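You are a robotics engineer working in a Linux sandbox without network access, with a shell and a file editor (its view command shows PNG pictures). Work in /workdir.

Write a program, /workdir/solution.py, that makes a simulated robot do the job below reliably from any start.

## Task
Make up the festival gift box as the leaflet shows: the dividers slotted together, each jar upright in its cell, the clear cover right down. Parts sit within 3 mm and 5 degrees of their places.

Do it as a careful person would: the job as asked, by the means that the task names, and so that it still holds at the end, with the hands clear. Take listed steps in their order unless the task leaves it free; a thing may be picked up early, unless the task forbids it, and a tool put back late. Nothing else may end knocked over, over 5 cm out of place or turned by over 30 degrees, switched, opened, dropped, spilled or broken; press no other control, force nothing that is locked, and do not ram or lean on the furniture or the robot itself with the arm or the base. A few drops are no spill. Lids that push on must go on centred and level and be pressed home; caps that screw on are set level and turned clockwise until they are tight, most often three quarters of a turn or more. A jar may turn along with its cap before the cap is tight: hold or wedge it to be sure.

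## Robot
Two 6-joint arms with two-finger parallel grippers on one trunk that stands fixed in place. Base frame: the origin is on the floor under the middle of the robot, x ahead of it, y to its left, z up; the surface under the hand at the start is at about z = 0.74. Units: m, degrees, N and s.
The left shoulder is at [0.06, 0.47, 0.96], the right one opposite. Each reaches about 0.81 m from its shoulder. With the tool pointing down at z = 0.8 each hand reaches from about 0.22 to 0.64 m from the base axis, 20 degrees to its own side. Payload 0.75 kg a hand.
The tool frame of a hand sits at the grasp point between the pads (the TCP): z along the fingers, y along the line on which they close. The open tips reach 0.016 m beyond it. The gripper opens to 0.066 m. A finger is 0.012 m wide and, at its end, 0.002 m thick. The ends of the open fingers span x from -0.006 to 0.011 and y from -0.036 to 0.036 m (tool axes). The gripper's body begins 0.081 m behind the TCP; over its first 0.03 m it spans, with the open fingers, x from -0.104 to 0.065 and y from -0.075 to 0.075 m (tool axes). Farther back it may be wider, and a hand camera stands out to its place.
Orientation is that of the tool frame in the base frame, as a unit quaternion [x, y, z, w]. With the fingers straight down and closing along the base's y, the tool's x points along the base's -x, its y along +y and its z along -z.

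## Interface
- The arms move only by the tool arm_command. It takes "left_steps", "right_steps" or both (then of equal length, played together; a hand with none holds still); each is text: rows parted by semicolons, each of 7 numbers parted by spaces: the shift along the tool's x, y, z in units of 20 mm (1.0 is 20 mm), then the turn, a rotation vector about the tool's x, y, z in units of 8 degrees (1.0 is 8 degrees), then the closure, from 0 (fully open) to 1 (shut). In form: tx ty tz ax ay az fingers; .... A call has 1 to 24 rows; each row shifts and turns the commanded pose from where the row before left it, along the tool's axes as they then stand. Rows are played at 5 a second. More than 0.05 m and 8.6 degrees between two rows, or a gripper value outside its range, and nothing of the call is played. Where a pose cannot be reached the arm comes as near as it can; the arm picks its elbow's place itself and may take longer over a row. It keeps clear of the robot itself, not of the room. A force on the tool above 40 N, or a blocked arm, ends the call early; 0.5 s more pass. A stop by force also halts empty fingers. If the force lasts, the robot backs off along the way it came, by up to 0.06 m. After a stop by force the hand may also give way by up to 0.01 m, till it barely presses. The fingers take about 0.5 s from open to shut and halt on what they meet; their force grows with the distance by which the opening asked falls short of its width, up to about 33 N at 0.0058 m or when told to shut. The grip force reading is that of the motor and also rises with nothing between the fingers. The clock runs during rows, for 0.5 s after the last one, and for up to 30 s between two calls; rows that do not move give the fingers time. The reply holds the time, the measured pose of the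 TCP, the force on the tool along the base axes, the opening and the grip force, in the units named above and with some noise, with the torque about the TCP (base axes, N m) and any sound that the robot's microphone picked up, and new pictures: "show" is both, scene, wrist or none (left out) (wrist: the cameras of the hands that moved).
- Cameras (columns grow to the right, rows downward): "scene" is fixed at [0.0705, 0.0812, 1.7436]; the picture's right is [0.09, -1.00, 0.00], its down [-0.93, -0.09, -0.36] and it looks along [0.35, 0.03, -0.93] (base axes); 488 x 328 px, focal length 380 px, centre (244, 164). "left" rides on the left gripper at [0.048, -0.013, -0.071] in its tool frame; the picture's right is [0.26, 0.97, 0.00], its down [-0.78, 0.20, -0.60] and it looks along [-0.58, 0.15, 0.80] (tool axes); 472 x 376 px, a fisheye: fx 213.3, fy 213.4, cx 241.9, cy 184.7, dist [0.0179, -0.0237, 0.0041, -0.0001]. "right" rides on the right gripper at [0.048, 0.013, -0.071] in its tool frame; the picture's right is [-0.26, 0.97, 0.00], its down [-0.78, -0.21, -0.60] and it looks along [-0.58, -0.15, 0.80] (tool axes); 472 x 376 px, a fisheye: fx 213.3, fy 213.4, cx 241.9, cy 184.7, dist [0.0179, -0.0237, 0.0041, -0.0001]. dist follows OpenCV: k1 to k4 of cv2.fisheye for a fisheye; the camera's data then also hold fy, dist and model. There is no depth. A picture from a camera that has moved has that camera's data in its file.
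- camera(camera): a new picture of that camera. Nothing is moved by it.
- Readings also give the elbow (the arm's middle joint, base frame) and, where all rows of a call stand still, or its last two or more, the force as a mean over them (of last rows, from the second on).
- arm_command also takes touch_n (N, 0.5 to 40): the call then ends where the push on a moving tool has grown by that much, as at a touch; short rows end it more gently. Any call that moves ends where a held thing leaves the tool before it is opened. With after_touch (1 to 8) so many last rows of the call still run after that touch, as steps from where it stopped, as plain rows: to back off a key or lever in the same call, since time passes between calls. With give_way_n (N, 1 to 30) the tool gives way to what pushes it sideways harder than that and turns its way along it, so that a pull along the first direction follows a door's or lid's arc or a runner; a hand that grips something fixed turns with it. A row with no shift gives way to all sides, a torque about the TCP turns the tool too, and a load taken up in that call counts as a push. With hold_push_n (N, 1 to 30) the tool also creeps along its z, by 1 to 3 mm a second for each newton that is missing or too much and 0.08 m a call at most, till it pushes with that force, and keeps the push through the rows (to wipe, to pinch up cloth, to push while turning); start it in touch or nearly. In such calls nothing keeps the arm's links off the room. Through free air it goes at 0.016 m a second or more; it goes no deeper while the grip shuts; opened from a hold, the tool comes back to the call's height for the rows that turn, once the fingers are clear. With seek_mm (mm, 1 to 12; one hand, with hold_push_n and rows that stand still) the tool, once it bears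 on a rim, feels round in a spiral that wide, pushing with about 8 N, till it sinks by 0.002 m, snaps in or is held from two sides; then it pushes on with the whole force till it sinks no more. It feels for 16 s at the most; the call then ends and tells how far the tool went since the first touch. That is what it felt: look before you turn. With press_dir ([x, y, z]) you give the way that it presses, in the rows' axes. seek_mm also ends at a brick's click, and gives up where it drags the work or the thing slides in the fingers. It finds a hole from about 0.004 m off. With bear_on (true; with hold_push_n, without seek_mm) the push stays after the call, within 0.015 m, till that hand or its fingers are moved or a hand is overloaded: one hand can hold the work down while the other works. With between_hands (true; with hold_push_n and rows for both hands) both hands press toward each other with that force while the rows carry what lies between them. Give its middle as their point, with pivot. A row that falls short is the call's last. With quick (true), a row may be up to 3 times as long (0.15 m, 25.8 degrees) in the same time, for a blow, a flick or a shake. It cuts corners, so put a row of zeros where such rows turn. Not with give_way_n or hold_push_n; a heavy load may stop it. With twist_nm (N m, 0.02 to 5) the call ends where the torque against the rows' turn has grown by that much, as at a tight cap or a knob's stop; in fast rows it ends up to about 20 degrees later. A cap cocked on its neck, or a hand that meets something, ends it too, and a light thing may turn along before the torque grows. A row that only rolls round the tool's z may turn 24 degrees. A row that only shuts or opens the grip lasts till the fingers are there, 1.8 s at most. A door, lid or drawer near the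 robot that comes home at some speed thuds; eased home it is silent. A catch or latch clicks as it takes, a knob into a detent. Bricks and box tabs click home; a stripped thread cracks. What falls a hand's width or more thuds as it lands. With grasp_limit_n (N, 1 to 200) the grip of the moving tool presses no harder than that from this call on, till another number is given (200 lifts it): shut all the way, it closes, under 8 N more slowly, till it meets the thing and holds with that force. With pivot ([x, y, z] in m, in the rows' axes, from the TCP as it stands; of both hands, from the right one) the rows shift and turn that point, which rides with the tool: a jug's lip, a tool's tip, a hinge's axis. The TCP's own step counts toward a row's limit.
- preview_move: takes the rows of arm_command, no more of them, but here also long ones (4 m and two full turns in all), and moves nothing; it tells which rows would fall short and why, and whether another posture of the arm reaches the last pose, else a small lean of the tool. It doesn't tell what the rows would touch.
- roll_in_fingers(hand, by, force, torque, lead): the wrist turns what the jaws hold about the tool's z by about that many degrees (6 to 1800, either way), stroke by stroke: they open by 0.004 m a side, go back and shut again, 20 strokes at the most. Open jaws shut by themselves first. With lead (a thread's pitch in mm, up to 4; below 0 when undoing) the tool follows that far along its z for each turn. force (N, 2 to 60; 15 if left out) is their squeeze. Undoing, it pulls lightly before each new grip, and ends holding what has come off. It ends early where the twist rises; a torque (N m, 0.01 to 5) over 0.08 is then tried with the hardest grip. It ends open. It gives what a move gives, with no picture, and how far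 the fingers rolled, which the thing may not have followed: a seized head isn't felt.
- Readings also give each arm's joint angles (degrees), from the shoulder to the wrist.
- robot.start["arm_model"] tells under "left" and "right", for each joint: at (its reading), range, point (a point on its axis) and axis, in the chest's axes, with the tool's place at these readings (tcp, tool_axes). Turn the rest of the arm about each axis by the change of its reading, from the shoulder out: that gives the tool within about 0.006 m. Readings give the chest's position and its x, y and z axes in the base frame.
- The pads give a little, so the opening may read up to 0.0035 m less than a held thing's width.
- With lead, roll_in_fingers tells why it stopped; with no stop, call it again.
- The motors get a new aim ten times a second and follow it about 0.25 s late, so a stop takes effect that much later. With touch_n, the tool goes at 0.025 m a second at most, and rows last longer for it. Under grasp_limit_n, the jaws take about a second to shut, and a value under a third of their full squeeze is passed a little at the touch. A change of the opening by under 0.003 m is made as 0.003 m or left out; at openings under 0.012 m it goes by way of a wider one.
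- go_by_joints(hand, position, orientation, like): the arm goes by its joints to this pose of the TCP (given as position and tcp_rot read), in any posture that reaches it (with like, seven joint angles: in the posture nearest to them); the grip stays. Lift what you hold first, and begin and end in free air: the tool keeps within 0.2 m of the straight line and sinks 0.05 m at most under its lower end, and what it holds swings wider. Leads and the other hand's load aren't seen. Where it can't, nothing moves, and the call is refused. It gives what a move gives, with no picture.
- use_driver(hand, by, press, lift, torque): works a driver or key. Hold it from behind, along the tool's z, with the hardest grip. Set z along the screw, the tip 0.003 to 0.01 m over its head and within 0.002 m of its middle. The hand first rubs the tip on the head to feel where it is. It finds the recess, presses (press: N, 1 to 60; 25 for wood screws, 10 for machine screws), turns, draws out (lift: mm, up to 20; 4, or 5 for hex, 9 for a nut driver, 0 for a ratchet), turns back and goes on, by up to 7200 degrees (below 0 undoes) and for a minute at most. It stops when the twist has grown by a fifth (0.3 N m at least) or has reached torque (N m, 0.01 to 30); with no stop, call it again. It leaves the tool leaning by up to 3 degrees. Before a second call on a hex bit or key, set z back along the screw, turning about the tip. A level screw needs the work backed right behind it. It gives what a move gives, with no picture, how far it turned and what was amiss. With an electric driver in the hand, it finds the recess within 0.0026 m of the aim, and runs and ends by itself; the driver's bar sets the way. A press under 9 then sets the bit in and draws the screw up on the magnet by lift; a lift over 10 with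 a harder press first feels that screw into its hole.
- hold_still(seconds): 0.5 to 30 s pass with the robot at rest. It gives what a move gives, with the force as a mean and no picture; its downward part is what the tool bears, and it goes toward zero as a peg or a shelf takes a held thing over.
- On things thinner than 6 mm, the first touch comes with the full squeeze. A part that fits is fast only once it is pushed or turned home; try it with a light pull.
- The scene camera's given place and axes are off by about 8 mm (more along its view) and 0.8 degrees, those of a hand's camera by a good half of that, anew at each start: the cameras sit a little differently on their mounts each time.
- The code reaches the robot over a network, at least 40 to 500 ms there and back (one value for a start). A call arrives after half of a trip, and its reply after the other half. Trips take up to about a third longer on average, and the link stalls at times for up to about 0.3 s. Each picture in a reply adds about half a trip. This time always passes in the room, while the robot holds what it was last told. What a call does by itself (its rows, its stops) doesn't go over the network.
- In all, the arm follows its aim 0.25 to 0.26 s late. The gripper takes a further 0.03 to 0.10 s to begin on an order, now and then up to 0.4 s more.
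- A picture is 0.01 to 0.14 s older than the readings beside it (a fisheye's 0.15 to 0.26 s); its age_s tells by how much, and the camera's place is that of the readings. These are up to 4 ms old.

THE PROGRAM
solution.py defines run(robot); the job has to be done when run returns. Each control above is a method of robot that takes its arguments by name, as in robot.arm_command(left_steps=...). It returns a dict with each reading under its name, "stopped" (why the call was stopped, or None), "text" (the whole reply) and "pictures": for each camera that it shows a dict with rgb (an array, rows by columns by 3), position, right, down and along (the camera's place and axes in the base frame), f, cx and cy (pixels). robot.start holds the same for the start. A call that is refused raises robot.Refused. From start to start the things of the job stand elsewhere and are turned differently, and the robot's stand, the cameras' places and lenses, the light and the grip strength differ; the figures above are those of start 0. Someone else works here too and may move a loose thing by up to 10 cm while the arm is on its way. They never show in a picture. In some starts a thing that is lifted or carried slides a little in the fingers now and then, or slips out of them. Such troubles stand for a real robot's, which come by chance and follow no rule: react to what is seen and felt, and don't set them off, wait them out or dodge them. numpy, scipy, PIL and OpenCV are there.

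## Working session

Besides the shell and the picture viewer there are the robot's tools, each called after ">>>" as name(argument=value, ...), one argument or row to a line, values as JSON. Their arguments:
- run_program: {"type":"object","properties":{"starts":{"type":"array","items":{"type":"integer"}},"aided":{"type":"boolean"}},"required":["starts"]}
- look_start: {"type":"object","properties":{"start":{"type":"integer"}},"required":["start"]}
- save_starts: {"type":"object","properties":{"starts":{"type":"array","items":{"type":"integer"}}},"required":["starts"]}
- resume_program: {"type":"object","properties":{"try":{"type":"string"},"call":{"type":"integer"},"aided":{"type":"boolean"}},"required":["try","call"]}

Start 0 reads:
t: 0.0
left_position: [0.3365, 0.2492, 1.0377]
left_tcp_rot: [0.0, 1.0, 0.004, -0.004]
left_ft_force: [0.2, -0.1, -0.1]
left_moment: [-0.03, 0.03, 0.02]
left_gripper_width: 0.0659
left_gripper_force: 0.0
left_joint angles: [38.6, -0.5, 0.0, 94.9, 0.0, 86.2, 38.5]
left_elbow: [0.104, 0.4341, 1.261]
right_position: [0.3523, -0.0268, 0.9548]
right_tcp_rot: [-0.001, 1.0, -0.006, -0.004]
right_ft_force: [-0.4, -0.3, 0.2]
right_moment: [0.0, 0.01, 0.04]
right_gripper_width: 0.0659
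right_gripper_force: 0.1
right_joint angles: [56.6, 38.7, 0.0, 51.8, 0.1, 90.4, 56.4]
right_elbow: [0.1892, -0.2749, 1.1571]
chest position: [-0.0001, -0.0001, 0.96]
chest axes: [[1.0, 0.0, 0.0], [0.0, 1.0, 0.0], [0.0, 0.0, 1.0]]
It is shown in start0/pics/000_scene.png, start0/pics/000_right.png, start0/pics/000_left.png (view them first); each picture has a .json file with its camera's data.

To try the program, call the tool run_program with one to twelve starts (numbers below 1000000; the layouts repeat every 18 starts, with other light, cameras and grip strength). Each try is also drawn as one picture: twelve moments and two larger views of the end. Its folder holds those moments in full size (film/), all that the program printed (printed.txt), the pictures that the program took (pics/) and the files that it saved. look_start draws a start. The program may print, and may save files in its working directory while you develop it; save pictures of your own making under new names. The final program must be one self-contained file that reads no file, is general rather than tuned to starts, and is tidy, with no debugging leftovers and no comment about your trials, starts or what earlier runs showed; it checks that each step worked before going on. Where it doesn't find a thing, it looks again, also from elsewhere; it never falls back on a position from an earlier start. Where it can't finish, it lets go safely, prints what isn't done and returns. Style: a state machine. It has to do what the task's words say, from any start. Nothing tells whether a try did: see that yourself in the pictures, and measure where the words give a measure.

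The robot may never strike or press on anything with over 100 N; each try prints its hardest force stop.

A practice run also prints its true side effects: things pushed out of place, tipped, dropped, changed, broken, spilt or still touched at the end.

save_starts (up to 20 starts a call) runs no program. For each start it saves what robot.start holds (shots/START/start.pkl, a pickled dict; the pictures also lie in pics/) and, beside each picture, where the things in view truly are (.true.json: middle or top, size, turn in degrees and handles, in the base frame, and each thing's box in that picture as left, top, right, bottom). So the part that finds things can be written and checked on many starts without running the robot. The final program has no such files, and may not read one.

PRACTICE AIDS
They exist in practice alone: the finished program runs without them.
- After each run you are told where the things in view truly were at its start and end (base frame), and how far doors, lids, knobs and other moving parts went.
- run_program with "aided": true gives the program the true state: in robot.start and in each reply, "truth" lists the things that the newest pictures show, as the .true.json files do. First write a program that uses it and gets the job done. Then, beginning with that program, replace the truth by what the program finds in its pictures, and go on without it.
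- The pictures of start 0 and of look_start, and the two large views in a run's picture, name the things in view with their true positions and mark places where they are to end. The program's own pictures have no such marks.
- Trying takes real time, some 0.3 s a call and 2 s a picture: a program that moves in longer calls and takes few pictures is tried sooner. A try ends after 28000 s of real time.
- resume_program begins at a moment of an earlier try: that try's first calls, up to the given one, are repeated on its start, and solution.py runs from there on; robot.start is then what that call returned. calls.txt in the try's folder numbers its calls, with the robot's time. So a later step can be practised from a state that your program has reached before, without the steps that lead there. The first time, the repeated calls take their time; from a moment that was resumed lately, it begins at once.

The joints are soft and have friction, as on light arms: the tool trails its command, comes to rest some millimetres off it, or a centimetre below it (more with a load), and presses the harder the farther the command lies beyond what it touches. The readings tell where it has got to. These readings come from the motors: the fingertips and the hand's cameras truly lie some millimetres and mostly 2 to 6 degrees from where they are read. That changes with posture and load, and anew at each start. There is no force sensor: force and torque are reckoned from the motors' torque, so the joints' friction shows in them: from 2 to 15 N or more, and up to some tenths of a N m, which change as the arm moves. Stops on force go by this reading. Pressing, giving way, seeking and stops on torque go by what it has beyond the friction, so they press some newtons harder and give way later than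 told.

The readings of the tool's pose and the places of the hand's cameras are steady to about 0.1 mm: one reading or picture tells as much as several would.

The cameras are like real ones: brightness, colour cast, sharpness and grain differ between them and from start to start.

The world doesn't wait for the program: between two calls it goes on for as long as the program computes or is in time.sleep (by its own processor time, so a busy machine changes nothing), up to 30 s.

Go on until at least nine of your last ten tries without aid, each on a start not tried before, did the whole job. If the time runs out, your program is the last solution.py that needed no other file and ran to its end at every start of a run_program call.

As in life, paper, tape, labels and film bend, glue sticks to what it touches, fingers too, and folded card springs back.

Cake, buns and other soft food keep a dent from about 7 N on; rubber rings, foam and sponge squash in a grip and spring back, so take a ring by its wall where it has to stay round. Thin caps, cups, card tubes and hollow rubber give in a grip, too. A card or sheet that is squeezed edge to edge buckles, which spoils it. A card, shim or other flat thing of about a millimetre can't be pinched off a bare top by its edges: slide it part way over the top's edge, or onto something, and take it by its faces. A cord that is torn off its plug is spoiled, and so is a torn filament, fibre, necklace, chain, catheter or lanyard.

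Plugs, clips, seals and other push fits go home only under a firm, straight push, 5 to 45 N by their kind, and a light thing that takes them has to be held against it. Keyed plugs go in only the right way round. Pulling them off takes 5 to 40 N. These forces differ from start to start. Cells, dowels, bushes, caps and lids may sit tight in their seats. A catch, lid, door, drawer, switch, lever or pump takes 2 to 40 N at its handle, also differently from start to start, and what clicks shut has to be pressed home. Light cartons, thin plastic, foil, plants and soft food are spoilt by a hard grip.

```bash
cd /workdir; ls -laR . | head -50; for f in start0/pics/*.json; do echo $f; cat $f; echo; done; python3 -c "import numpy, scipy, cv2, PIL, sys; print(numpy.__version__, scipy.__version__, cv2.__version__, PIL.__version__, sys.version)"; nproc; free -g
```

```text
.:
total 16
drwxr-xr-x  4 agent agent 4096 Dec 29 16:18 .
drwxr-xr-x 22 root  root  4096 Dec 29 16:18 ..
drwxr-xr-x  2 agent agent 4096 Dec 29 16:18 pics
drwxr-xr-x  3 agent agent 4096 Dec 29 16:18 start0

./pics:
total 8
drwxr-xr-x 2 agent agent 4096 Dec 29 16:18 .
drwxr-xr-x 4 agent agent 4096 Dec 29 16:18 ..

./start0:
total 12
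drwxr-xr-x 3 agent agent 4096 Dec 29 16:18 .
drwxr-xr-x 4 agent agent 4096 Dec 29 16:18 ..
drwxr-xr-x 2 agent agent 4096 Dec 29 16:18 pics

./start0/pics:
total 756
drwxr-xr-x 2 agent agent   4096 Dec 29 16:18 .
drwxr-xr-x 3 agent agent   4096 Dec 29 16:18 ..
-rw-r--r-- 1 agent agent    271 Jan  1  1970 000_left.json
-rw-r--r-- 1 agent agent 251559 Jan  1  1970 000_left.png
-rw-r--r-- 1 agent agent    275 Jan  1  1970 000_right.json
-rw-r--r-- 1 agent agent 245174 Jan  1  1970 000_right.png
-rw-r--r-- 1 agent agent    198 Jan  1  1970 000_scene.json
-rw-r--r-- 1 agent agent 253199 Jan  1  1970 000_scene.png
start0/pics/000_left.json
{"position": [0.2883, 0.2354, 1.108], "right": [-0.255, 0.9669, 0.01], "down": [0.7813, 0.1999, 0.5913], "along": [0.5697, 0.1586, -0.8063], "f": 213.3, "cx": 241.9, "cy": 184.7, "fy": 213.4, "dist": [0.0179, -0.0237, 0.0041, -0.0001], "model": "fisheye", "age_s": 0.155}
start0/pics/000_right.json
{"position": [0.3055, -0.0136, 1.026], "right": [0.254, 0.967, -0.0136], "down": [0.7818, -0.1971, 0.5915], "along": [0.5694, -0.1609, -0.8062], "f": 213.3, "cx": 241.9, "cy": 184.7, "fy": 213.4, "dist": [0.0179, -0.0237, 0.0041, -0.0001], "model": "fisheye", "age_s": 0.198}
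start0/pics/000_scene.json
{"position": [0.0705, 0.0812, 1.7436], "right": [0.0946, -0.9955, 0.0], "down": [-0.9305, -0.0885, -0.3554], "along": [0.3538, 0.0336, -0.9347], "f": 380.4, "cx": 244.0, "cy": 164.0, "age_s": 0.043}
2.3.5 1.16.1 4.12.0 12.3.0 3.13.15 (main, Aug  5 2026, 12:25:43) [GCC 15.3.0]
2
               total        used        free      shared  buff/cache   available
Mem:               3           0           3           0           0           3
Swap:              0           0           0
```

View /workdir/start0/pics/000_scene.png

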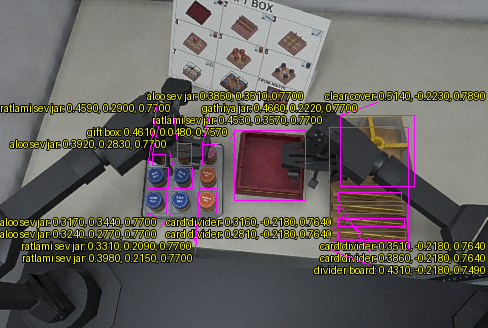

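View /workdir/start0/pics/000_right.png

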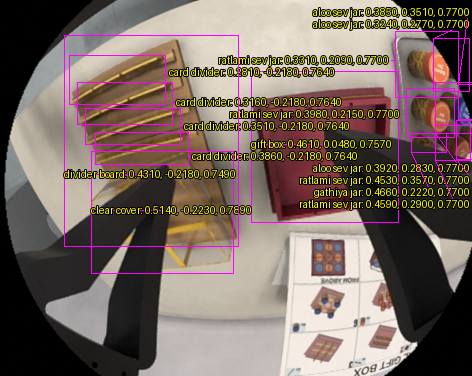

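View /workdir/start0/pics/000_left.png

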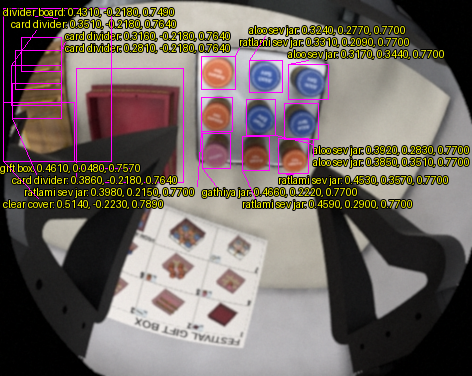

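>>> save_starts(
  starts=[0,1,2,3,4,5,6,7,8,9,10,11,12,13,14,15,16,17],
)

```text
shots/0: start.pkl, pics/000_scene.true.json, pics/000_right.true.json, pics/000_left.true.json
shots/1: start.pkl, pics/000_scene.true.json, pics/000_right.true.json, pics/000_left.true.json
shots/2: start.pkl, pics/000_scene.true.json, pics/000_right.true.json, pics/000_left.true.json
shots/3: start.pkl, pics/000_scene.true.json, pics/000_right.true.json, pics/000_left.true.json
shots/4: start.pkl, pics/000_scene.true.json, pics/000_right.true.json, pics/000_left.true.json
shots/5: start.pkl, pics/000_scene.true.json, pics/000_right.true.json, pics/000_left.true.json
shots/6: start.pkl, pics/000_scene.true.json, pics/000_right.true.json, pics/000_left.true.json
shots/7: start.pkl, pics/000_scene.true.json, pics/000_right.true.json, pics/000_left.true.json
shots/8: start.pkl, pics/000_scene.true.json, pics/000_right.true.json, pics/000_left.true.json
shots/9: start.pkl, pics/000_scene.true.json, pics/000_right.true.json, pics/000_left.true.json
shots/10: start.pkl, pics/000_scene.true.json, pics/000_right.true.json, pics/000_left.true.json
shots/11: start.pkl, pics/000_scene.true.json, pics/000_right.true.json, pics/000_left.true.json
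shots/12: start.pkl, pics/000_scene.true.json, pics/000_right.true.json, pics/000_left.true.json
shots/13: start.pkl, pics/000_scene.true.json, pics/000_right.true.json, pics/000_left.true.json
shots/14: start.pkl, pics/000_scene.true.json, pics/000_right.true.json, pics/000_left.true.json
shots/15: start.pkl, pics/000_scene.true.json, pics/000_right.true.json, pics/000_left.true.json
shots/16: start.pkl, pics/000_scene.true.json, pics/000_right.true.json, pics/000_left.true.json
shots/17: start.pkl, pics/000_scene.true.json, pics/000_right.true.json, pics/000_left.true.json
```

>>> look_start(
  start=1,
)

```text
t: 0.0
left_position: [0.3707, 0.2751, 1.0087]
left_tcp_rot: [0.001, 1.0, 0.003, -0.004]
left_ft_force: [-0.2, -0.5, 0.9]
left_moment: [0.0, 0.03, -0.06]
left_gripper_width: 0.0661
left_gripper_force: 0.1
left_joint angles: [32.1, 2.6, 0.0, 96.7, 0.0, 81.3, 31.9]
left_elbow: [0.1219, 0.431, 1.257]
right_position: [0.3525, -0.0275, 0.9857]
right_tcp_rot: [-0.001, 1.0, -0.006, -0.004]
right_ft_force: [-0.6, -0.9, 0.5]
right_moment: [-0.02, 0.03, 0.01]
right_gripper_width: 0.0661
right_gripper_force: 0.0
right_joint angles: [56.5, 39.0, 0.0, 45.3, 0.0, 96.6, 56.3]
right_elbow: [0.1901, -0.2741, 1.1561]
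chest position: [-0.0, -0.0001, 0.9599]
chest axes: [[1.0, 0.0, 0.0], [0.0, 1.0, 0.0], [0.0, 0.0, 1.0]]
pictures: runs/002_start1/pics/000_scene.png, runs/002_start1/pics/000_right.png, runs/002_start1/pics/000_left.png
```

```bash
cd /workdir; ls shots/0 shots/0/pics; cat shots/0/pics/000_scene.true.json; echo; python3 -c "
import pickle
d=pickle.load(open('shots/0/start.pkl','rb'))
for k,v in d.items():
    if k=='pictures':
        for c,p in v.items():
            print(c,{a:(b if a!='rgb' else b.shape) for a,b in p.items()})
    else: print(k,':',v)
"
```

```text
shots/0:
pics
start.pkl

shots/0/pics:
000_left.json
000_left.png
000_left.true.json
000_right.json
000_right.png
000_right.true.json
000_scene.json
000_scene.png
000_scene.true.json
{"time_s": 0.0, "things": [{"name": "gift box", "centre": [0.461, 0.048, 0.757], "size": [0.188, 0.188, 0.035], "yaw": -90.0, "tilt": 0, "foot_top_z": [0.74, 0.775], "box": [234, 130, 305, 200]}, {"name": "card divider", "centre": [0.281, -0.218, 0.764], "size": [0.163, 0.003, 0.028], "yaw": -90.0, "tilt": 0, "foot_top_z": [0.75, 0.778], "box": [338, 231, 405, 240]}, {"name": "card divider", "centre": [0.316, -0.218, 0.764], "size": [0.163, 0.003, 0.028], "yaw": -90.0, "tilt": 0, "foot_top_z": [0.75, 0.778], "box": [338, 218, 404, 226]}, {"name": "card divider", "centre": [0.351, -0.218, 0.764], "size": [0.163, 0.003, 0.028], "yaw": -90.0, "tilt": 180, "foot_top_z": [0.75, 0.778], "box": [338, 205, 403, 213]}, {"name": "card divider", "centre": [0.386, -0.218, 0.764], "size": [0.163, 0.003, 0.028], "yaw": -90.0, "tilt": 180, "foot_top_z": [0.75, 0.778], "box": [338, 192, 401, 201]}, {"name": "aloo sev jar", "centre": [0.392, 0.283, 0.77], "size": [0.045, 0.045, 0.052], "yaw": -109.0, "tilt": 0, "foot_top_z": [0.744, 0.796], "box":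 [173, 167, 192, 188]}, {"name": "ratlami sev jar", "centre": [0.453, 0.357, 0.77], "size": [0.045, 0.045, 0.052], "yaw": -72.0, "tilt": 0, "foot_top_z": [0.744, 0.796], "box": [152, 154, 165, 165]}, {"name": "aloo sev jar", "centre": [0.317, 0.344, 0.77], "size": [0.045, 0.045, 0.052], "yaw": -85.0, "tilt": 0, "foot_top_z": [0.744, 0.796], "box": [145, 191, 166, 213]}, {"name": "ratlami sev jar", "centre": [0.331, 0.209, 0.77], "size": [0.045, 0.045, 0.052], "yaw": -98.0, "tilt": 0, "foot_top_z": [0.744, 0.796], "box": [198, 191, 216, 213]}, {"name": "gathiya jar", "centre": [0.466, 0.222, 0.77], "size": [0.045, 0.045, 0.052], "yaw": -61.0, "tilt": 0, "foot_top_z": [0.744, 0.796], "box": [202, 144, 217, 165]}, {"name": "ratlami sev jar", "centre": [0.459, 0.29, 0.77], "size": [0.045, 0.045, 0.052], "yaw": -74.0, "tilt": 0, "foot_top_z": [0.744, 0.796], "box": [177, 143, 191, 165]}, {"name": "aloo sev jar", "centre": [0.324, 0.277, 0.77], "size": [0.045, 0.045, 0.052], "yaw": -87.0, "tilt": 0, "foot_top_z": [0.744, 0.796], "box": [171, 191, 191, 213]}, {"name": "ratlami sev jar", "centre": [0.398, 0.215, 0.77], "size": [0.045, 0.045, 0.052], "yaw": -100.0, "tilt": 0, "foot_top_z": [0.744, 0.796], "box": [199, 167, 217, 188]}, {"name": "aloo sev jar", "centre": [0.385, 0.351, 0.77], "size": [0.045, 0.045, 0.052], "yaw": -63.0, "tilt": 0, "foot_top_z": [0.744, 0.796], "box": [147, 167, 168, 188]}, {"name": "clear cover", "centre": [0.514, -0.223, 0.789], "size": [0.18, 0.18, 0.079], "yaw": -173.0, "tilt": 0, "foot_top_z": [0.75, 0.829], "box": [340, 115, 414, 186]}, {"name": "divider board", "centre": [0.431, -0.218, 0.749], "size": [0.2, 0.34, 0.019], "yaw": -90.0, "tilt": 0, "foot_top_z": [0.74, 0.759], "box": [329, 127, 408, 249]}]}
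stopped : None
text : t: 0.0
left_position: [0.3365, 0.2492, 1.0377]
left_tcp_rot: [0.0, 1.0, 0.004, -0.004]
left_ft_force: [0.2, -0.1, -0.1]
left_moment: [-0.03, 0.03, 0.02]
left_gripper_width: 0.0659
left_gripper_force: 0.0
left_joint angles: [38.6, -0.5, 0.0, 94.9, 0.0, 86.2, 38.5]
left_elbow: [0.104, 0.4341, 1.261]
right_position: [0.3523, -0.0268, 0.9548]
right_tcp_rot: [-0.001, 1.0, -0.006, -0.004]
right_ft_force: [-0.4, -0.3, 0.2]
right_moment: [0.0, 0.01, 0.04]
right_gripper_width: 0.0659
right_gripper_force: 0.1
right_joint angles: [56.6, 38.7, 0.0, 51.8, 0.1, 90.4, 56.4]
right_elbow: [0.1892, -0.2749, 1.1571]
chest position: [-0.0001, -0.0001, 0.96]
chest axes: [[1.0, 0.0, 0.0], [0.0, 1.0, 0.0], [0.0, 0.0, 1.0]]
t : 0.0
left_position : [0.3365, 0.2492, 1.0377]
left_tcp_rot : [0.0, 1.0, 0.004, -0.004]
left_ft_force : [0.2, -0.1, -0.1]
left_moment : [-0.03, 0.03, 0.02]
left_gripper_width : 0.0659
left_gripper_force : 0.0
left_joint angles : [38.6, -0.5, 0.0, 94.9, 0.0, 86.2, 38.5]
left_elbow : [0.104, 0.4341, 1.261]
right_position : [0.3523, -0.0268, 0.9548]
right_tcp_rot : [-0.001, 1.0, -0.006, -0.004]
right_ft_force : [-0.4, -0.3, 0.2]
right_moment : [0.0, 0.01, 0.04]
right_gripper_width : 0.0659
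right_gripper_force : 0.1
right_joint angles : [56.6, 38.7, 0.0, 51.8, 0.1, 90.4, 56.4]
right_elbow : [0.1892, -0.2749, 1.1571]
chest position : [-0.0001, -0.0001, 0.96]
chest axes : [[1.0, 0.0, 0.0], [0.0, 1.0, 0.0], [0.0, 0.0, 1.0]]
scene {'position': array([0.0705, 0.0812, 1.7436]), 'right': array([ 0.0946, -0.9955,  0.    ]), 'down': array([-0.9305, -0.0885, -0.3554]), 'along': array([ 0.3538,  0.0336, -0.9347]), 'f': 380.4, 'cx': 244.0, 'cy': 164.0, 'age_s': 0.043, 'rgb': (328, 488, 3)}
right {'position': array([ 0.3055, -0.0136,  1.026 ]), 'right': array([ 0.254 ,  0.967 , -0.0136]), 'down': array([ 0.7818, -0.1971,  0.5915]), 'along': array([ 0.5694, -0.1609, -0.8062]), 'f': 213.3, 'cx': 241.9, 'cy': 184.7, 'fy': 213.4, 'dist': array([ 0.0179, -0.0237,  0.0041, -0.0001]), 'model': 'fisheye', 'age_s': 0.198, 'rgb': (376, 472, 3)}
left {'position': array([0.2883, 0.2354, 1.108 ]), 'right': array([-0.255 ,  0.9669,  0.01  ]), 'down': array([0.7813, 0.1999, 0.5913]), 'along': array([ 0.5697,  0.1586, -0.8063]), 'f': 213.3, 'cx': 241.9, 'cy': 184.7, 'fy': 213.4, 'dist': array([ 0.0179, -0.0237,  0.0041, -0.0001]), 'model': 'fisheye', 'age_s': 0.155, 'rgb': (376, 472, 3)}
arm_model : {'left': {'at': [38.63, -0.5, 0.0, 94.91, 0.01, 86.25, 38.54], 'range': [[-175.0, 175.0], [-104.0, 70.0], [0.0, 0.0], [2.0, 178.0], [-175.0, 175.0], [-105.0, 126.0], [-175.0, 175.0]], 'point': [[0.06, 0.47, -0.048], [0.06, 0.47, 0.0], [0.06, 0.47, 0.0], [0.1045, 0.4345, 0.3005], [0.2603, 0.31, 0.2851], [0.3381, 0.2477, 0.2774], [0.3372, 0.2485, 0.1727]], 'axis': [[0.0, 0.0, -1.0], [0.6243, 0.7812, 0.0], [0.0, 0.0, 0.0], [0.6243, 0.7812, 0.0], [-0.7789, 0.6224, 0.0769], [0.6242, 0.7812, -0.0002], [0.0091, -0.007, 0.9999]], 'slides': [False, False, False, False, False, False, False], 'tcp': [0.3364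, 0.2491, 0.0777], 'tool_axes': [[-1.0, 0.0007, 0.0083], [0.0007, 1.0, 0.007], [-0.0083, 0.007, -0.9999]]}, 'right': {'at': [56.56, 38.7, 0.0, 51.77, 0.07, 90.42, 56.39], 'range': [[-175.0, 175.0], [-104.0, 70.0], [0.0, 0.0], [2.0, 178.0], [-175.0, 175.0], [-105.0, 126.0], [-175.0, 175.0]], 'point': [[0.06, -0.47, -0.0481], [0.06, -0.47, 0.0], [0.06, -0.47, 0.0], [0.189, -0.2747, 0.1969], [0.2992, -0.1078, 0.1953], [0.3543, -0.0244, 0.1944], [0.3533, -0.0257, 0.0897]], 'axis': [[0.0, 0.0, 1.0], [-0.8345, 0.5511, 0.0], [0.0, 0.0, 0.0], [-0.8345, 0.5511, 0.0], [0.551, 0.8344, -0.0082], [-0.8345, 0.5511, 0.0013], [-0.0096, -0.0122, -0.9999]], 'slides': [False, False, False, False, False, False, False], 'tcp': [0.3524, -0.0268, -0.0053], 'tool_axes': [[-1.0, -0.0021, 0.0088], [-0.0022, 0.9999, -0.0122], [-0.0088, -0.0122, -0.9999]]}}
```

View /workdir/runs/002_start1/pics/000_scene.png

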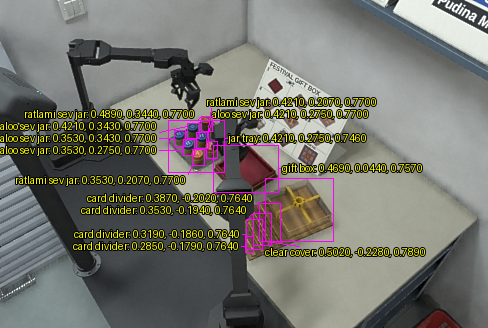

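```bash
cd /workdir; mkdir -p v; cat > sheet.py <<'E'
import pickle, numpy as np, cv2, json
from PIL import Image
for cam in ['scene','left','right']:
  for part in range(2):
    ims=[]
    for s in range(9*part,9*part+9):
        d=pickle.load(open(f'shots/{s}/start.pkl','rb'))
        im=d['pictures'][cam]['rgb'].copy()
        cv2.putText(im,str(s),(5,20),0,0.7,(255,255,0),2)
        ims.append(im)
    h=max(i.shape[0] for i in ims); w=max(i.shape[1] for i in ims)
    S=np.zeros((3*h,3*w,3),np.uint8)
    for i,im in enumerate(ims):
        S[(i//3)*h:(i//3)*h+im.shape[0],(i%3)*w:(i%3)*w+im.shape[1]]=im
    Image.fromarray(S).save(f'v/{cam}{part}.png')
for s in range(18):
    d=pickle.load(open(f'shots/{s}/start.pkl','rb'))
    p=d['pictures']['scene']
    print(s,p['position'],p['along'],p['f'],p['rgb'].shape, d['pictures']['left']['rgb'].shape,d['pictures']['left']['f'],d['pictures']['right']['f'], d['left_position'], d['right_position'], d['chest position'])
    T={}
    for c in ['scene','left','right']:
        for t in json.load(open(f'shots/{s}/pics/000_{c}.true.json'))['things']:
            T[(t['name'],tuple(t['centre']))]=t
    for k in sorted(T):
        t=T[k]
        if 'jar' in t['name'] and 'tray' not in t['name']: continue
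        print('    ',t['name'],t['centre'],t['size'],t['yaw'],t['tilt'],t['foot_top_z'])
E
python3 sheet.py
```

```text
0 [0.0705 0.0812 1.7436] [ 0.3538  0.0336 -0.9347] 380.4 (328, 488, 3) (376, 472, 3) 213.3 213.3 [0.3365, 0.2492, 1.0377] [0.3523, -0.0268, 0.9548] [-0.0001, -0.0001, 0.96]
     card divider [0.281, -0.218, 0.764] [0.163, 0.003, 0.028] -90.0 0 [0.75, 0.778]
     card divider [0.316, -0.218, 0.764] [0.163, 0.003, 0.028] -90.0 0 [0.75, 0.778]
     card divider [0.351, -0.218, 0.764] [0.163, 0.003, 0.028] -90.0 180 [0.75, 0.778]
     card divider [0.386, -0.218, 0.764] [0.163, 0.003, 0.028] -90.0 180 [0.75, 0.778]
     clear cover [0.514, -0.223, 0.789] [0.18, 0.18, 0.079] -173.0 0 [0.75, 0.829]
     divider board [0.431, -0.218, 0.749] [0.2, 0.34, 0.019] -90.0 0 [0.74, 0.759]
     gift box [0.461, 0.048, 0.757] [0.188, 0.188, 0.035] -90.0 0 [0.74, 0.775]
1 [-0.22   -0.8416  2.1575] [ 0.3896  0.4972 -0.7752] 450.6 (328, 488, 3) (376, 472, 3) 213.3 213.3 [0.3707, 0.2751, 1.0087] [0.3525, -0.0275, 0.9857] [-0.0, -0.0001, 0.9599]
     card divider [0.285, -0.179, 0.764] [0.163, 0.003, 0.028] -103.0 0 [0.75, 0.778]
     card divider [0.319, -0.186, 0.764] [0.163, 0.003, 0.028] -103.0 0 [0.75, 0.778]
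     card divider [0.353, -0.194, 0.764] [0.163, 0.003, 0.028] -103.0 180 [0.75, 0.778]
     card divider [0.387, -0.202, 0.764] [0.163, 0.003, 0.028] -103.0 180 [0.75, 0.778]
     clear cover [0.502, -0.228, 0.789] [0.18, 0.18, 0.079] -103.0 0 [0.75, 0.829]
     gift box [0.469, 0.044, 0.757] [0.188, 0.188, 0.035] -90.0 0 [0.74, 0.775]
     jar tray [0.421, 0.275, 0.746] [0.22, 0.22, 0.012] -90.0 0 [0.74, 0.752]
2 [-0.0449 -0.9324  2.1733] [ 0.2907  0.5924 -0.7514] 450.6 (328, 488, 3) (376, 472, 3) 213.3 213.3 [0.3186, 0.3842, 1.0266] [0.3529, -0.0138, 0.9559] [-0.0001, 0.0001, 0.9598]
     card divider [0.278, -0.116, 0.764] [0.163, 0.003, 0.028] -89.0 0 [0.75, 0.778]
     card divider [0.313, -0.116, 0.764] [0.163, 0.003, 0.028] -89.0 0 [0.75, 0.778]
     card divider [0.348, -0.115, 0.764] [0.163, 0.003, 0.028] -89.0 180 [0.75, 0.778]
     card divider [0.383, -0.115, 0.764] [0.163, 0.003, 0.028] -89.0 180 [0.75, 0.778]
     clear cover [0.519, -0.199, 0.788] [0.18, 0.18, 0.079] -169.0 5 [0.74, 0.836]
     divider board [0.428, -0.114, 0.749] [0.2, 0.34, 0.019] -89.0 0 [0.74, 0.759]
     gift box [0.484, 0.145, 0.757] [0.188, 0.188, 0.035] 1.0 0 [0.74, 0.775]
3 [-0.3477 -0.8122  2.0347] [ 0.4543  0.5378 -0.7102] 450.6 (328, 488, 3) (376, 472, 3) 213.3 213.3 [0.3023, 0.3276, 1.0409] [0.3534, -0.0099, 0.955] [-0.0001, -0.0, 0.9601]
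     card divider [0.283, -0.185, 0.764] [0.163, 0.003, 0.028] -82.0 0 [0.75, 0.778]
     card divider [0.318, -0.18, 0.764] [0.163, 0.003, 0.028] -82.0 0 [0.75, 0.778]
     card divider [0.353, -0.175, 0.764] [0.163, 0.003, 0.028] -82.0 180 [0.75, 0.778]
     card divider [0.387, -0.171, 0.764] [0.163, 0.003, 0.028] -82.0 180 [0.75, 0.778]
     clear cover [0.504, -0.154, 0.789] [0.18, 0.18, 0.079] -82.0 0 [0.75, 0.829]
     divider board [0.432, -0.164, 0.749] [0.2, 0.34, 0.019] -82.0 0 [0.74, 0.759]
     gift box [0.463, 0.083, 0.757] [0.188, 0.188, 0.035] -92.0 0 [0.74, 0.775]
4 [-0.4051 -0.7523  2.0797] [ 0.487   0.473  -0.7343] 450.6 (328, 488, 3) (376, 472, 3) 213.3 213.3 [0.4031, 0.3683, 1.0493] [0.3464, -0.0691, 1.0219] [-0.0001, 0.0, 0.96]
     card divider [0.281, -0.219, 0.764] [0.163, 0.003, 0.028] -91.0 0 [0.75, 0.778]
     card divider [0.316, -0.22, 0.764] [0.163, 0.003, 0.028] -91.0 0 [0.75, 0.778]
     card divider [0.351, -0.221, 0.764] [0.163, 0.003, 0.028] -91.0 180 [0.75, 0.778]
     card divider [0.386, -0.222, 0.764] [0.163, 0.003, 0.028] -91.0 180 [0.75, 0.778]
     clear cover [0.504, -0.225, 0.789] [0.18, 0.18, 0.079] -91.0 0 [0.75, 0.829]
     gift box [0.474, 0.037, 0.757] [0.188, 0.188, 0.035] -169.0 0 [0.74, 0.775]
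     jar tray [0.382, 0.282, 0.746] [0.22, 0.22, 0.012] -92.0 0 [0.74, 0.752]
5 [ 0.3033 -0.5212  1.5526] [ 0.2644  0.5647 -0.7818] 326.3 (328, 488, 3) (376, 472, 3) 213.3 213.3 [0.3407, 0.2428, 1.0724] [0.2843, -0.0581, 1.078] [0.0, -0.0002, 0.96]
     card divider [0.33, -0.202, 0.764] [0.163, 0.003, 0.028] -90.0 0 [0.75, 0.778]
     card divider [0.365, -0.202, 0.764] [0.163, 0.003, 0.028] -90.0 0 [0.75, 0.778]
     card divider [0.4, -0.202, 0.764] [0.163, 0.003, 0.028] -90.0 180 [0.75, 0.778]
     card divider [0.435, -0.203, 0.764] [0.163, 0.003, 0.028] -90.0 180 [0.75, 0.778]
     clear cover [0.571, -0.201, 0.789] [0.18, 0.18, 0.079] -176.0 0 [0.75, 0.829]
     gift box [0.544, 0.041, 0.757] [0.188, 0.188, 0.035] -20.0 0 [0.74, 0.775]
     jar tray [0.452, 0.296, 0.746] [0.22, 0.22, 0.012] -93.0 0 [0.74, 0.752]
6 [0.2101 0.5637 1.6115] [ 0.2322 -0.4732 -0.8498] 373.0 (328, 488, 3) (376, 472, 3) 213.3 213.3 [0.3758, 0.2896, 1.0813] [0.3459, -0.074, 0.9827] [0.0001, -0.0001, 0.96]
     card divider [0.284, -0.246, 0.764] [0.163, 0.003, 0.028] -89.0 0 [0.75, 0.778]
     card divider [0.319, -0.245, 0.764] [0.163, 0.003, 0.028] -89.0 0 [0.75, 0.778]
     card divider [0.354, -0.245, 0.764] [0.163, 0.003, 0.028] -89.0 180 [0.75, 0.778]
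     card divider [0.389, -0.244, 0.764] [0.163, 0.003, 0.028] -89.0 180 [0.75, 0.778]
     clear cover [0.507, -0.243, 0.789] [0.18, 0.18, 0.079] -89.0 0 [0.75, 0.829]
     divider board [0.434, -0.244, 0.749] [0.2, 0.34, 0.019] -89.0 0 [0.74, 0.759]
     gift box [0.498, 0.037, 0.757] [0.188, 0.188, 0.035] -17.0 0 [0.74, 0.775]
7 [0.099  0.6722 1.4839] [ 0.2767 -0.6384 -0.7183] 382.3 (328, 488, 3) (376, 472, 3) 213.3 213.3 [0.3298, 0.3519, 0.9866] [0.3532, -0.0104, 0.9557] [0.0, 0.0001, 0.9598]
     card divider [0.263, -0.179, 0.764] [0.163, 0.003, 0.028] -86.0 0 [0.75, 0.778]
     card divider [0.298, -0.176, 0.764] [0.163, 0.003, 0.028] -86.0 0 [0.75, 0.778]
     card divider [0.333, -0.174, 0.764] [0.163, 0.003, 0.028] -86.0 180 [0.75, 0.778]
     card divider [0.368, -0.172, 0.764] [0.163, 0.003, 0.028] -86.0 180 [0.75, 0.778]
     clear cover [0.493, -0.25, 0.789] [0.18, 0.18, 0.079] 87.0 0 [0.75, 0.829]
     gift box [0.461, 0.075, 0.757] [0.188, 0.188, 0.035] -86.0 0 [0.74, 0.775]
     jar tray [0.402, 0.327, 0.746] [0.22, 0.22, 0.012] -88.0 0 [0.74, 0.752]
8 [ 0.2746 -0.6654  1.3959] [ 0.1271  0.7692 -0.6263] 350.9 (328, 488, 3) (376, 472, 3) 213.3 213.3 [0.4229, 0.2628, 1.0012] [0.2826, -0.0648, 1.0703] [-0.0001, 0.0, 0.96]
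     card divider [0.283, -0.218, 0.764] [0.163, 0.003, 0.028] -89.0 0 [0.75, 0.778]
     card divider [0.318, -0.217, 0.764] [0.163, 0.003, 0.028] -89.0 0 [0.75, 0.778]
     card divider [0.353, -0.216, 0.764] [0.163, 0.003, 0.028] -89.0 180 [0.75, 0.778]
     card divider [0.388, -0.215, 0.764] [0.163, 0.003, 0.028] -89.0 180 [0.75, 0.778]
     clear cover [0.506, -0.212, 0.789] [0.18, 0.18, 0.079] -89.0 0 [0.75, 0.829]
     gift box [0.488, 0.042, 0.757] [0.188, 0.188, 0.035] 26.0 0 [0.74, 0.775]
     jar tray [0.426, 0.3, 0.746] [0.22, 0.22, 0.012] -90.0 0 [0.74, 0.752]
9 [-0.1406 -0.8333  2.1345] [ 0.364   0.5217 -0.7715] 450.6 (328, 488, 3) (376, 472, 3) 213.3 213.3 [0.3416, 0.3196, 1.0573] [0.3469, -0.0711, 0.9878] [-0.0, 0.0003, 0.9601]
     card divider [0.336, -0.229, 0.764] [0.163, 0.003, 0.028] -81.0 0 [0.75, 0.778]
     card divider [0.37, -0.224, 0.764] [0.163, 0.003, 0.028] -81.0 0 [0.75, 0.778]
     card divider [0.405, -0.218, 0.764] [0.163, 0.003, 0.028] -81.0 180 [0.75, 0.778]
     card divider [0.44, -0.213, 0.764] [0.163, 0.003, 0.028] -81.0 180 [0.75, 0.778]
     clear cover [0.556, -0.195, 0.789] [0.18, 0.18, 0.079] -81.0 0 [0.75, 0.829]
     divider board [0.484, -0.206, 0.749] [0.2, 0.34, 0.019] -81.0 0 [0.74, 0.759]
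     gift box [0.533, 0.061, 0.757] [0.188, 0.188, 0.035] -85.0 0 [0.74, 0.775]
10 [-0.1756 -0.7627  1.6788] [ 0.4625  0.5879 -0.6637] 450.6 (328, 488, 3) (376, 472, 3) 213.3 213.3 [0.3833, 0.2835, 1.0155] [0.3414, -0.0928, 0.9928] [0.0001, 0.0001, 0.96]
     card divider [0.278, -0.239, 0.764] [0.163, 0.003, 0.028] -96.0 0 [0.75, 0.778]
     card divider [0.312, -0.243, 0.764] [0.163, 0.003, 0.028] -96.0 0 [0.75, 0.778]
     card divider [0.347, -0.246, 0.764] [0.163, 0.003, 0.028] -96.0 180 [0.75, 0.778]
     card divider [0.382, -0.25, 0.764] [0.163, 0.003, 0.028] -96.0 180 [0.75, 0.778]
     clear cover [0.516, -0.245, 0.789] [0.18, 0.18, 0.079] 77.0 0 [0.75, 0.829]
     gift box [0.47, 0.041, 0.757] [0.188, 0.188, 0.035] -81.0 0 [0.74, 0.775]
     jar tray [0.386, 0.286, 0.746] [0.22, 0.22, 0.012] -87.0 0 [0.74, 0.752]
11 [0.0722 0.4233 1.6488] [ 0.3275 -0.4269 -0.8429] 387.7 (328, 488, 3) (376, 472, 3) 213.3 213.3 [0.4463, 0.3812, 1.0186] [0.2889, -0.0213, 1.0346] [0.0, -0.0001, 0.96]
     card divider [0.327, -0.183, 0.764] [0.163, 0.003, 0.028] -98.0 0 [0.75, 0.778]
     card divider [0.362, -0.188, 0.764] [0.163, 0.003, 0.028] -98.0 0 [0.75, 0.778]
     card divider [0.397, -0.193, 0.764] [0.163, 0.003, 0.028] -98.0 180 [0.75, 0.778]
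     card divider [0.431, -0.198, 0.764] [0.163, 0.003, 0.028] -98.0 180 [0.75, 0.778]
     clear cover [0.569, -0.27, 0.788] [0.18, 0.18, 0.079] -16.0 4 [0.74, 0.836]
     gift box [0.538, 0.042, 0.757] [0.188, 0.188, 0.035] -92.0 0 [0.74, 0.775]
     jar tray [0.444, 0.299, 0.746] [0.22, 0.22, 0.012] -87.0 0 [0.74, 0.752]
12 [-0.2688  0.3931  1.3641] [ 0.7194 -0.417  -0.5555] 393.6 (328, 488, 3) (376, 472, 3) 213.3 213.3 [0.4245, 0.3775, 1.0058] [0.3514, -0.0419, 0.9946] [-0.0, -0.0001, 0.96]
     card divider [0.264, -0.159, 0.764] [0.163, 0.003, 0.028] -96.0 0 [0.75, 0.778]
     card divider [0.299, -0.163, 0.764] [0.163, 0.003, 0.028] -96.0 0 [0.75, 0.778]
     card divider [0.334, -0.167, 0.764] [0.163, 0.003, 0.028] -96.0 180 [0.75, 0.778]
     card divider [0.369, -0.171, 0.764] [0.163, 0.003, 0.028] -96.0 180 [0.75, 0.778]
     clear cover [0.48, -0.268, 0.789] [0.18, 0.18, 0.079] -3.0 0 [0.75, 0.829]
     gift box [0.485, 0.099, 0.757] [0.188, 0.188, 0.035] -81.0 0 [0.74, 0.775]
     jar tray [0.426, 0.35, 0.746] [0.22, 0.22, 0.012] -90.0 0 [0.74, 0.752]
13 [0.065  0.4293 1.5968] [ 0.3414 -0.4563 -0.8217] 440.4 (328, 488, 3) (376, 472, 3) 213.3 213.3 [0.4656, 0.3558, 0.999] [0.3502, -0.0518, 1.0236] [0.0001, 0.0001, 0.9599]
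     card divider [0.283, -0.182, 0.764] [0.163, 0.003, 0.028] -92.0 0 [0.75, 0.778]
     card divider [0.318, -0.183, 0.764] [0.163, 0.003, 0.028] -92.0 0 [0.75, 0.778]
     card divider [0.353, -0.184, 0.764] [0.163, 0.003, 0.028] -92.0 180 [0.75, 0.778]
     card divider [0.388, -0.185, 0.764] [0.163, 0.003, 0.028] -92.0 180 [0.75, 0.778]
     clear cover [0.506, -0.189, 0.789] [0.18, 0.18, 0.079] -92.0 0 [0.75, 0.829]
     gift box [0.456, 0.04, 0.757] [0.188, 0.188, 0.035] -90.0 0 [0.74, 0.775]
     jar tray [0.424, 0.279, 0.746] [0.22, 0.22, 0.012] -89.0 0 [0.74, 0.752]
14 [ 0.2202 -0.7735  1.3833] [ 0.2127  0.7857 -0.5809] 420.8 (328, 488, 3) (376, 472, 3) 213.3 213.3 [0.3853, 0.2734, 1.0775] [0.2805, -0.0738, 1.056] [0.0003, 0.0001, 0.9601]
     card divider [0.268, -0.236, 0.764] [0.163, 0.003, 0.028] -86.0 0 [0.75, 0.778]
     card divider [0.302, -0.233, 0.764] [0.163, 0.003, 0.028] -86.0 0 [0.75, 0.778]
     card divider [0.337, -0.231, 0.764] [0.163, 0.003, 0.028] -86.0 180 [0.75, 0.778]
     card divider [0.372, -0.228, 0.764] [0.163, 0.003, 0.028] -86.0 180 [0.75, 0.778]
     clear cover [0.54, -0.306, 0.787] [0.18, 0.18, 0.079] 88.0 3 [0.74, 0.834]
     gift box [0.493, 0.009, 0.757] [0.188, 0.188, 0.035] -91.0 0 [0.74, 0.775]
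     jar tray [0.402, 0.293, 0.746] [0.22, 0.22, 0.012] -90.0 0 [0.74, 0.752]
15 [-0.4486 -0.7734  2.0211] [ 0.5496  0.4733 -0.6884] 450.6 (328, 488, 3) (376, 472, 3) 213.3 213.3 [0.3963, 0.2581, 1.0552] [0.3512, -0.0408, 0.9556] [0.0001, 0.0001, 0.9598]
     card divider [0.335, -0.219, 0.764] [0.163, 0.003, 0.028] -95.0 0 [0.75, 0.778]
     card divider [0.369, -0.222, 0.764] [0.163, 0.003, 0.028] -95.0 0 [0.75, 0.778]
     card divider [0.404, -0.224, 0.764] [0.163, 0.003, 0.028] -95.0 180 [0.75, 0.778]
     card divider [0.439, -0.227, 0.764] [0.163, 0.003, 0.028] -95.0 180 [0.75, 0.778]
     clear cover [0.557, -0.237, 0.789] [0.18, 0.18, 0.079] -95.0 0 [0.75, 0.829]
     divider board [0.484, -0.231, 0.749] [0.2, 0.34, 0.019] -95.0 0 [0.74, 0.759]
     gift box [0.517, 0.046, 0.757] [0.188, 0.188, 0.035] -86.0 0 [0.74, 0.775]
16 [-0.3032 -0.5984  1.7606] [ 0.5438  0.4891 -0.682 ] 450.6 (328, 488, 3) (376, 472, 3) 213.3 213.3 [0.3729, 0.3912, 1.0249] [0.354, 0.0025, 0.9822] [-0.0, 0.0002, 0.9599]
     card divider [0.277, -0.181, 0.764] [0.163, 0.003, 0.028] -86.0 0 [0.75, 0.778]
     card divider [0.312, -0.179, 0.764] [0.163, 0.003, 0.028] -86.0 0 [0.75, 0.778]
     card divider [0.347, -0.176, 0.764] [0.163, 0.003, 0.028] -86.0 180 [0.75, 0.778]
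     card divider [0.382, -0.174, 0.764] [0.163, 0.003, 0.028] -86.0 180 [0.75, 0.778]
     clear cover [0.525, -0.238, 0.788] [0.18, 0.18, 0.079] 90.0 4 [0.74, 0.835]
     gift box [0.495, 0.09, 0.757] [0.188, 0.188, 0.035] -21.0 0 [0.74, 0.775]
     jar tray [0.389, 0.353, 0.746] [0.22, 0.22, 0.012] -88.0 0 [0.74, 0.752]
17 [-0.1612 -0.7808  2.1164] [ 0.3765  0.5126 -0.7717] 450.6 (328, 488, 3) (376, 472, 3) 213.3 213.3 [0.359, 0.3193, 1.0397] [0.3503, -0.0462, 0.9568] [0.0, -0.0, 0.96]
     card divider [0.331, -0.16, 0.764] [0.163, 0.003, 0.028] -90.0 0 [0.75, 0.778]
     card divider [0.366, -0.16, 0.764] [0.163, 0.003, 0.028] -90.0 0 [0.75, 0.778]
     card divider [0.401, -0.16, 0.764] [0.163, 0.003, 0.028] -90.0 180 [0.75, 0.778]
     card divider [0.436, -0.16, 0.764] [0.163, 0.003, 0.028] -90.0 180 [0.75, 0.778]
     clear cover [0.554, -0.16, 0.789] [0.18, 0.18, 0.079] -90.0 0 [0.75, 0.829]
     divider board [0.481, -0.16, 0.749] [0.2, 0.34, 0.019] -90.0 0 [0.74, 0.759]
     gift box [0.514, 0.08, 0.757] [0.188, 0.188, 0.035] -5.0 0 [0.74, 0.775]
```

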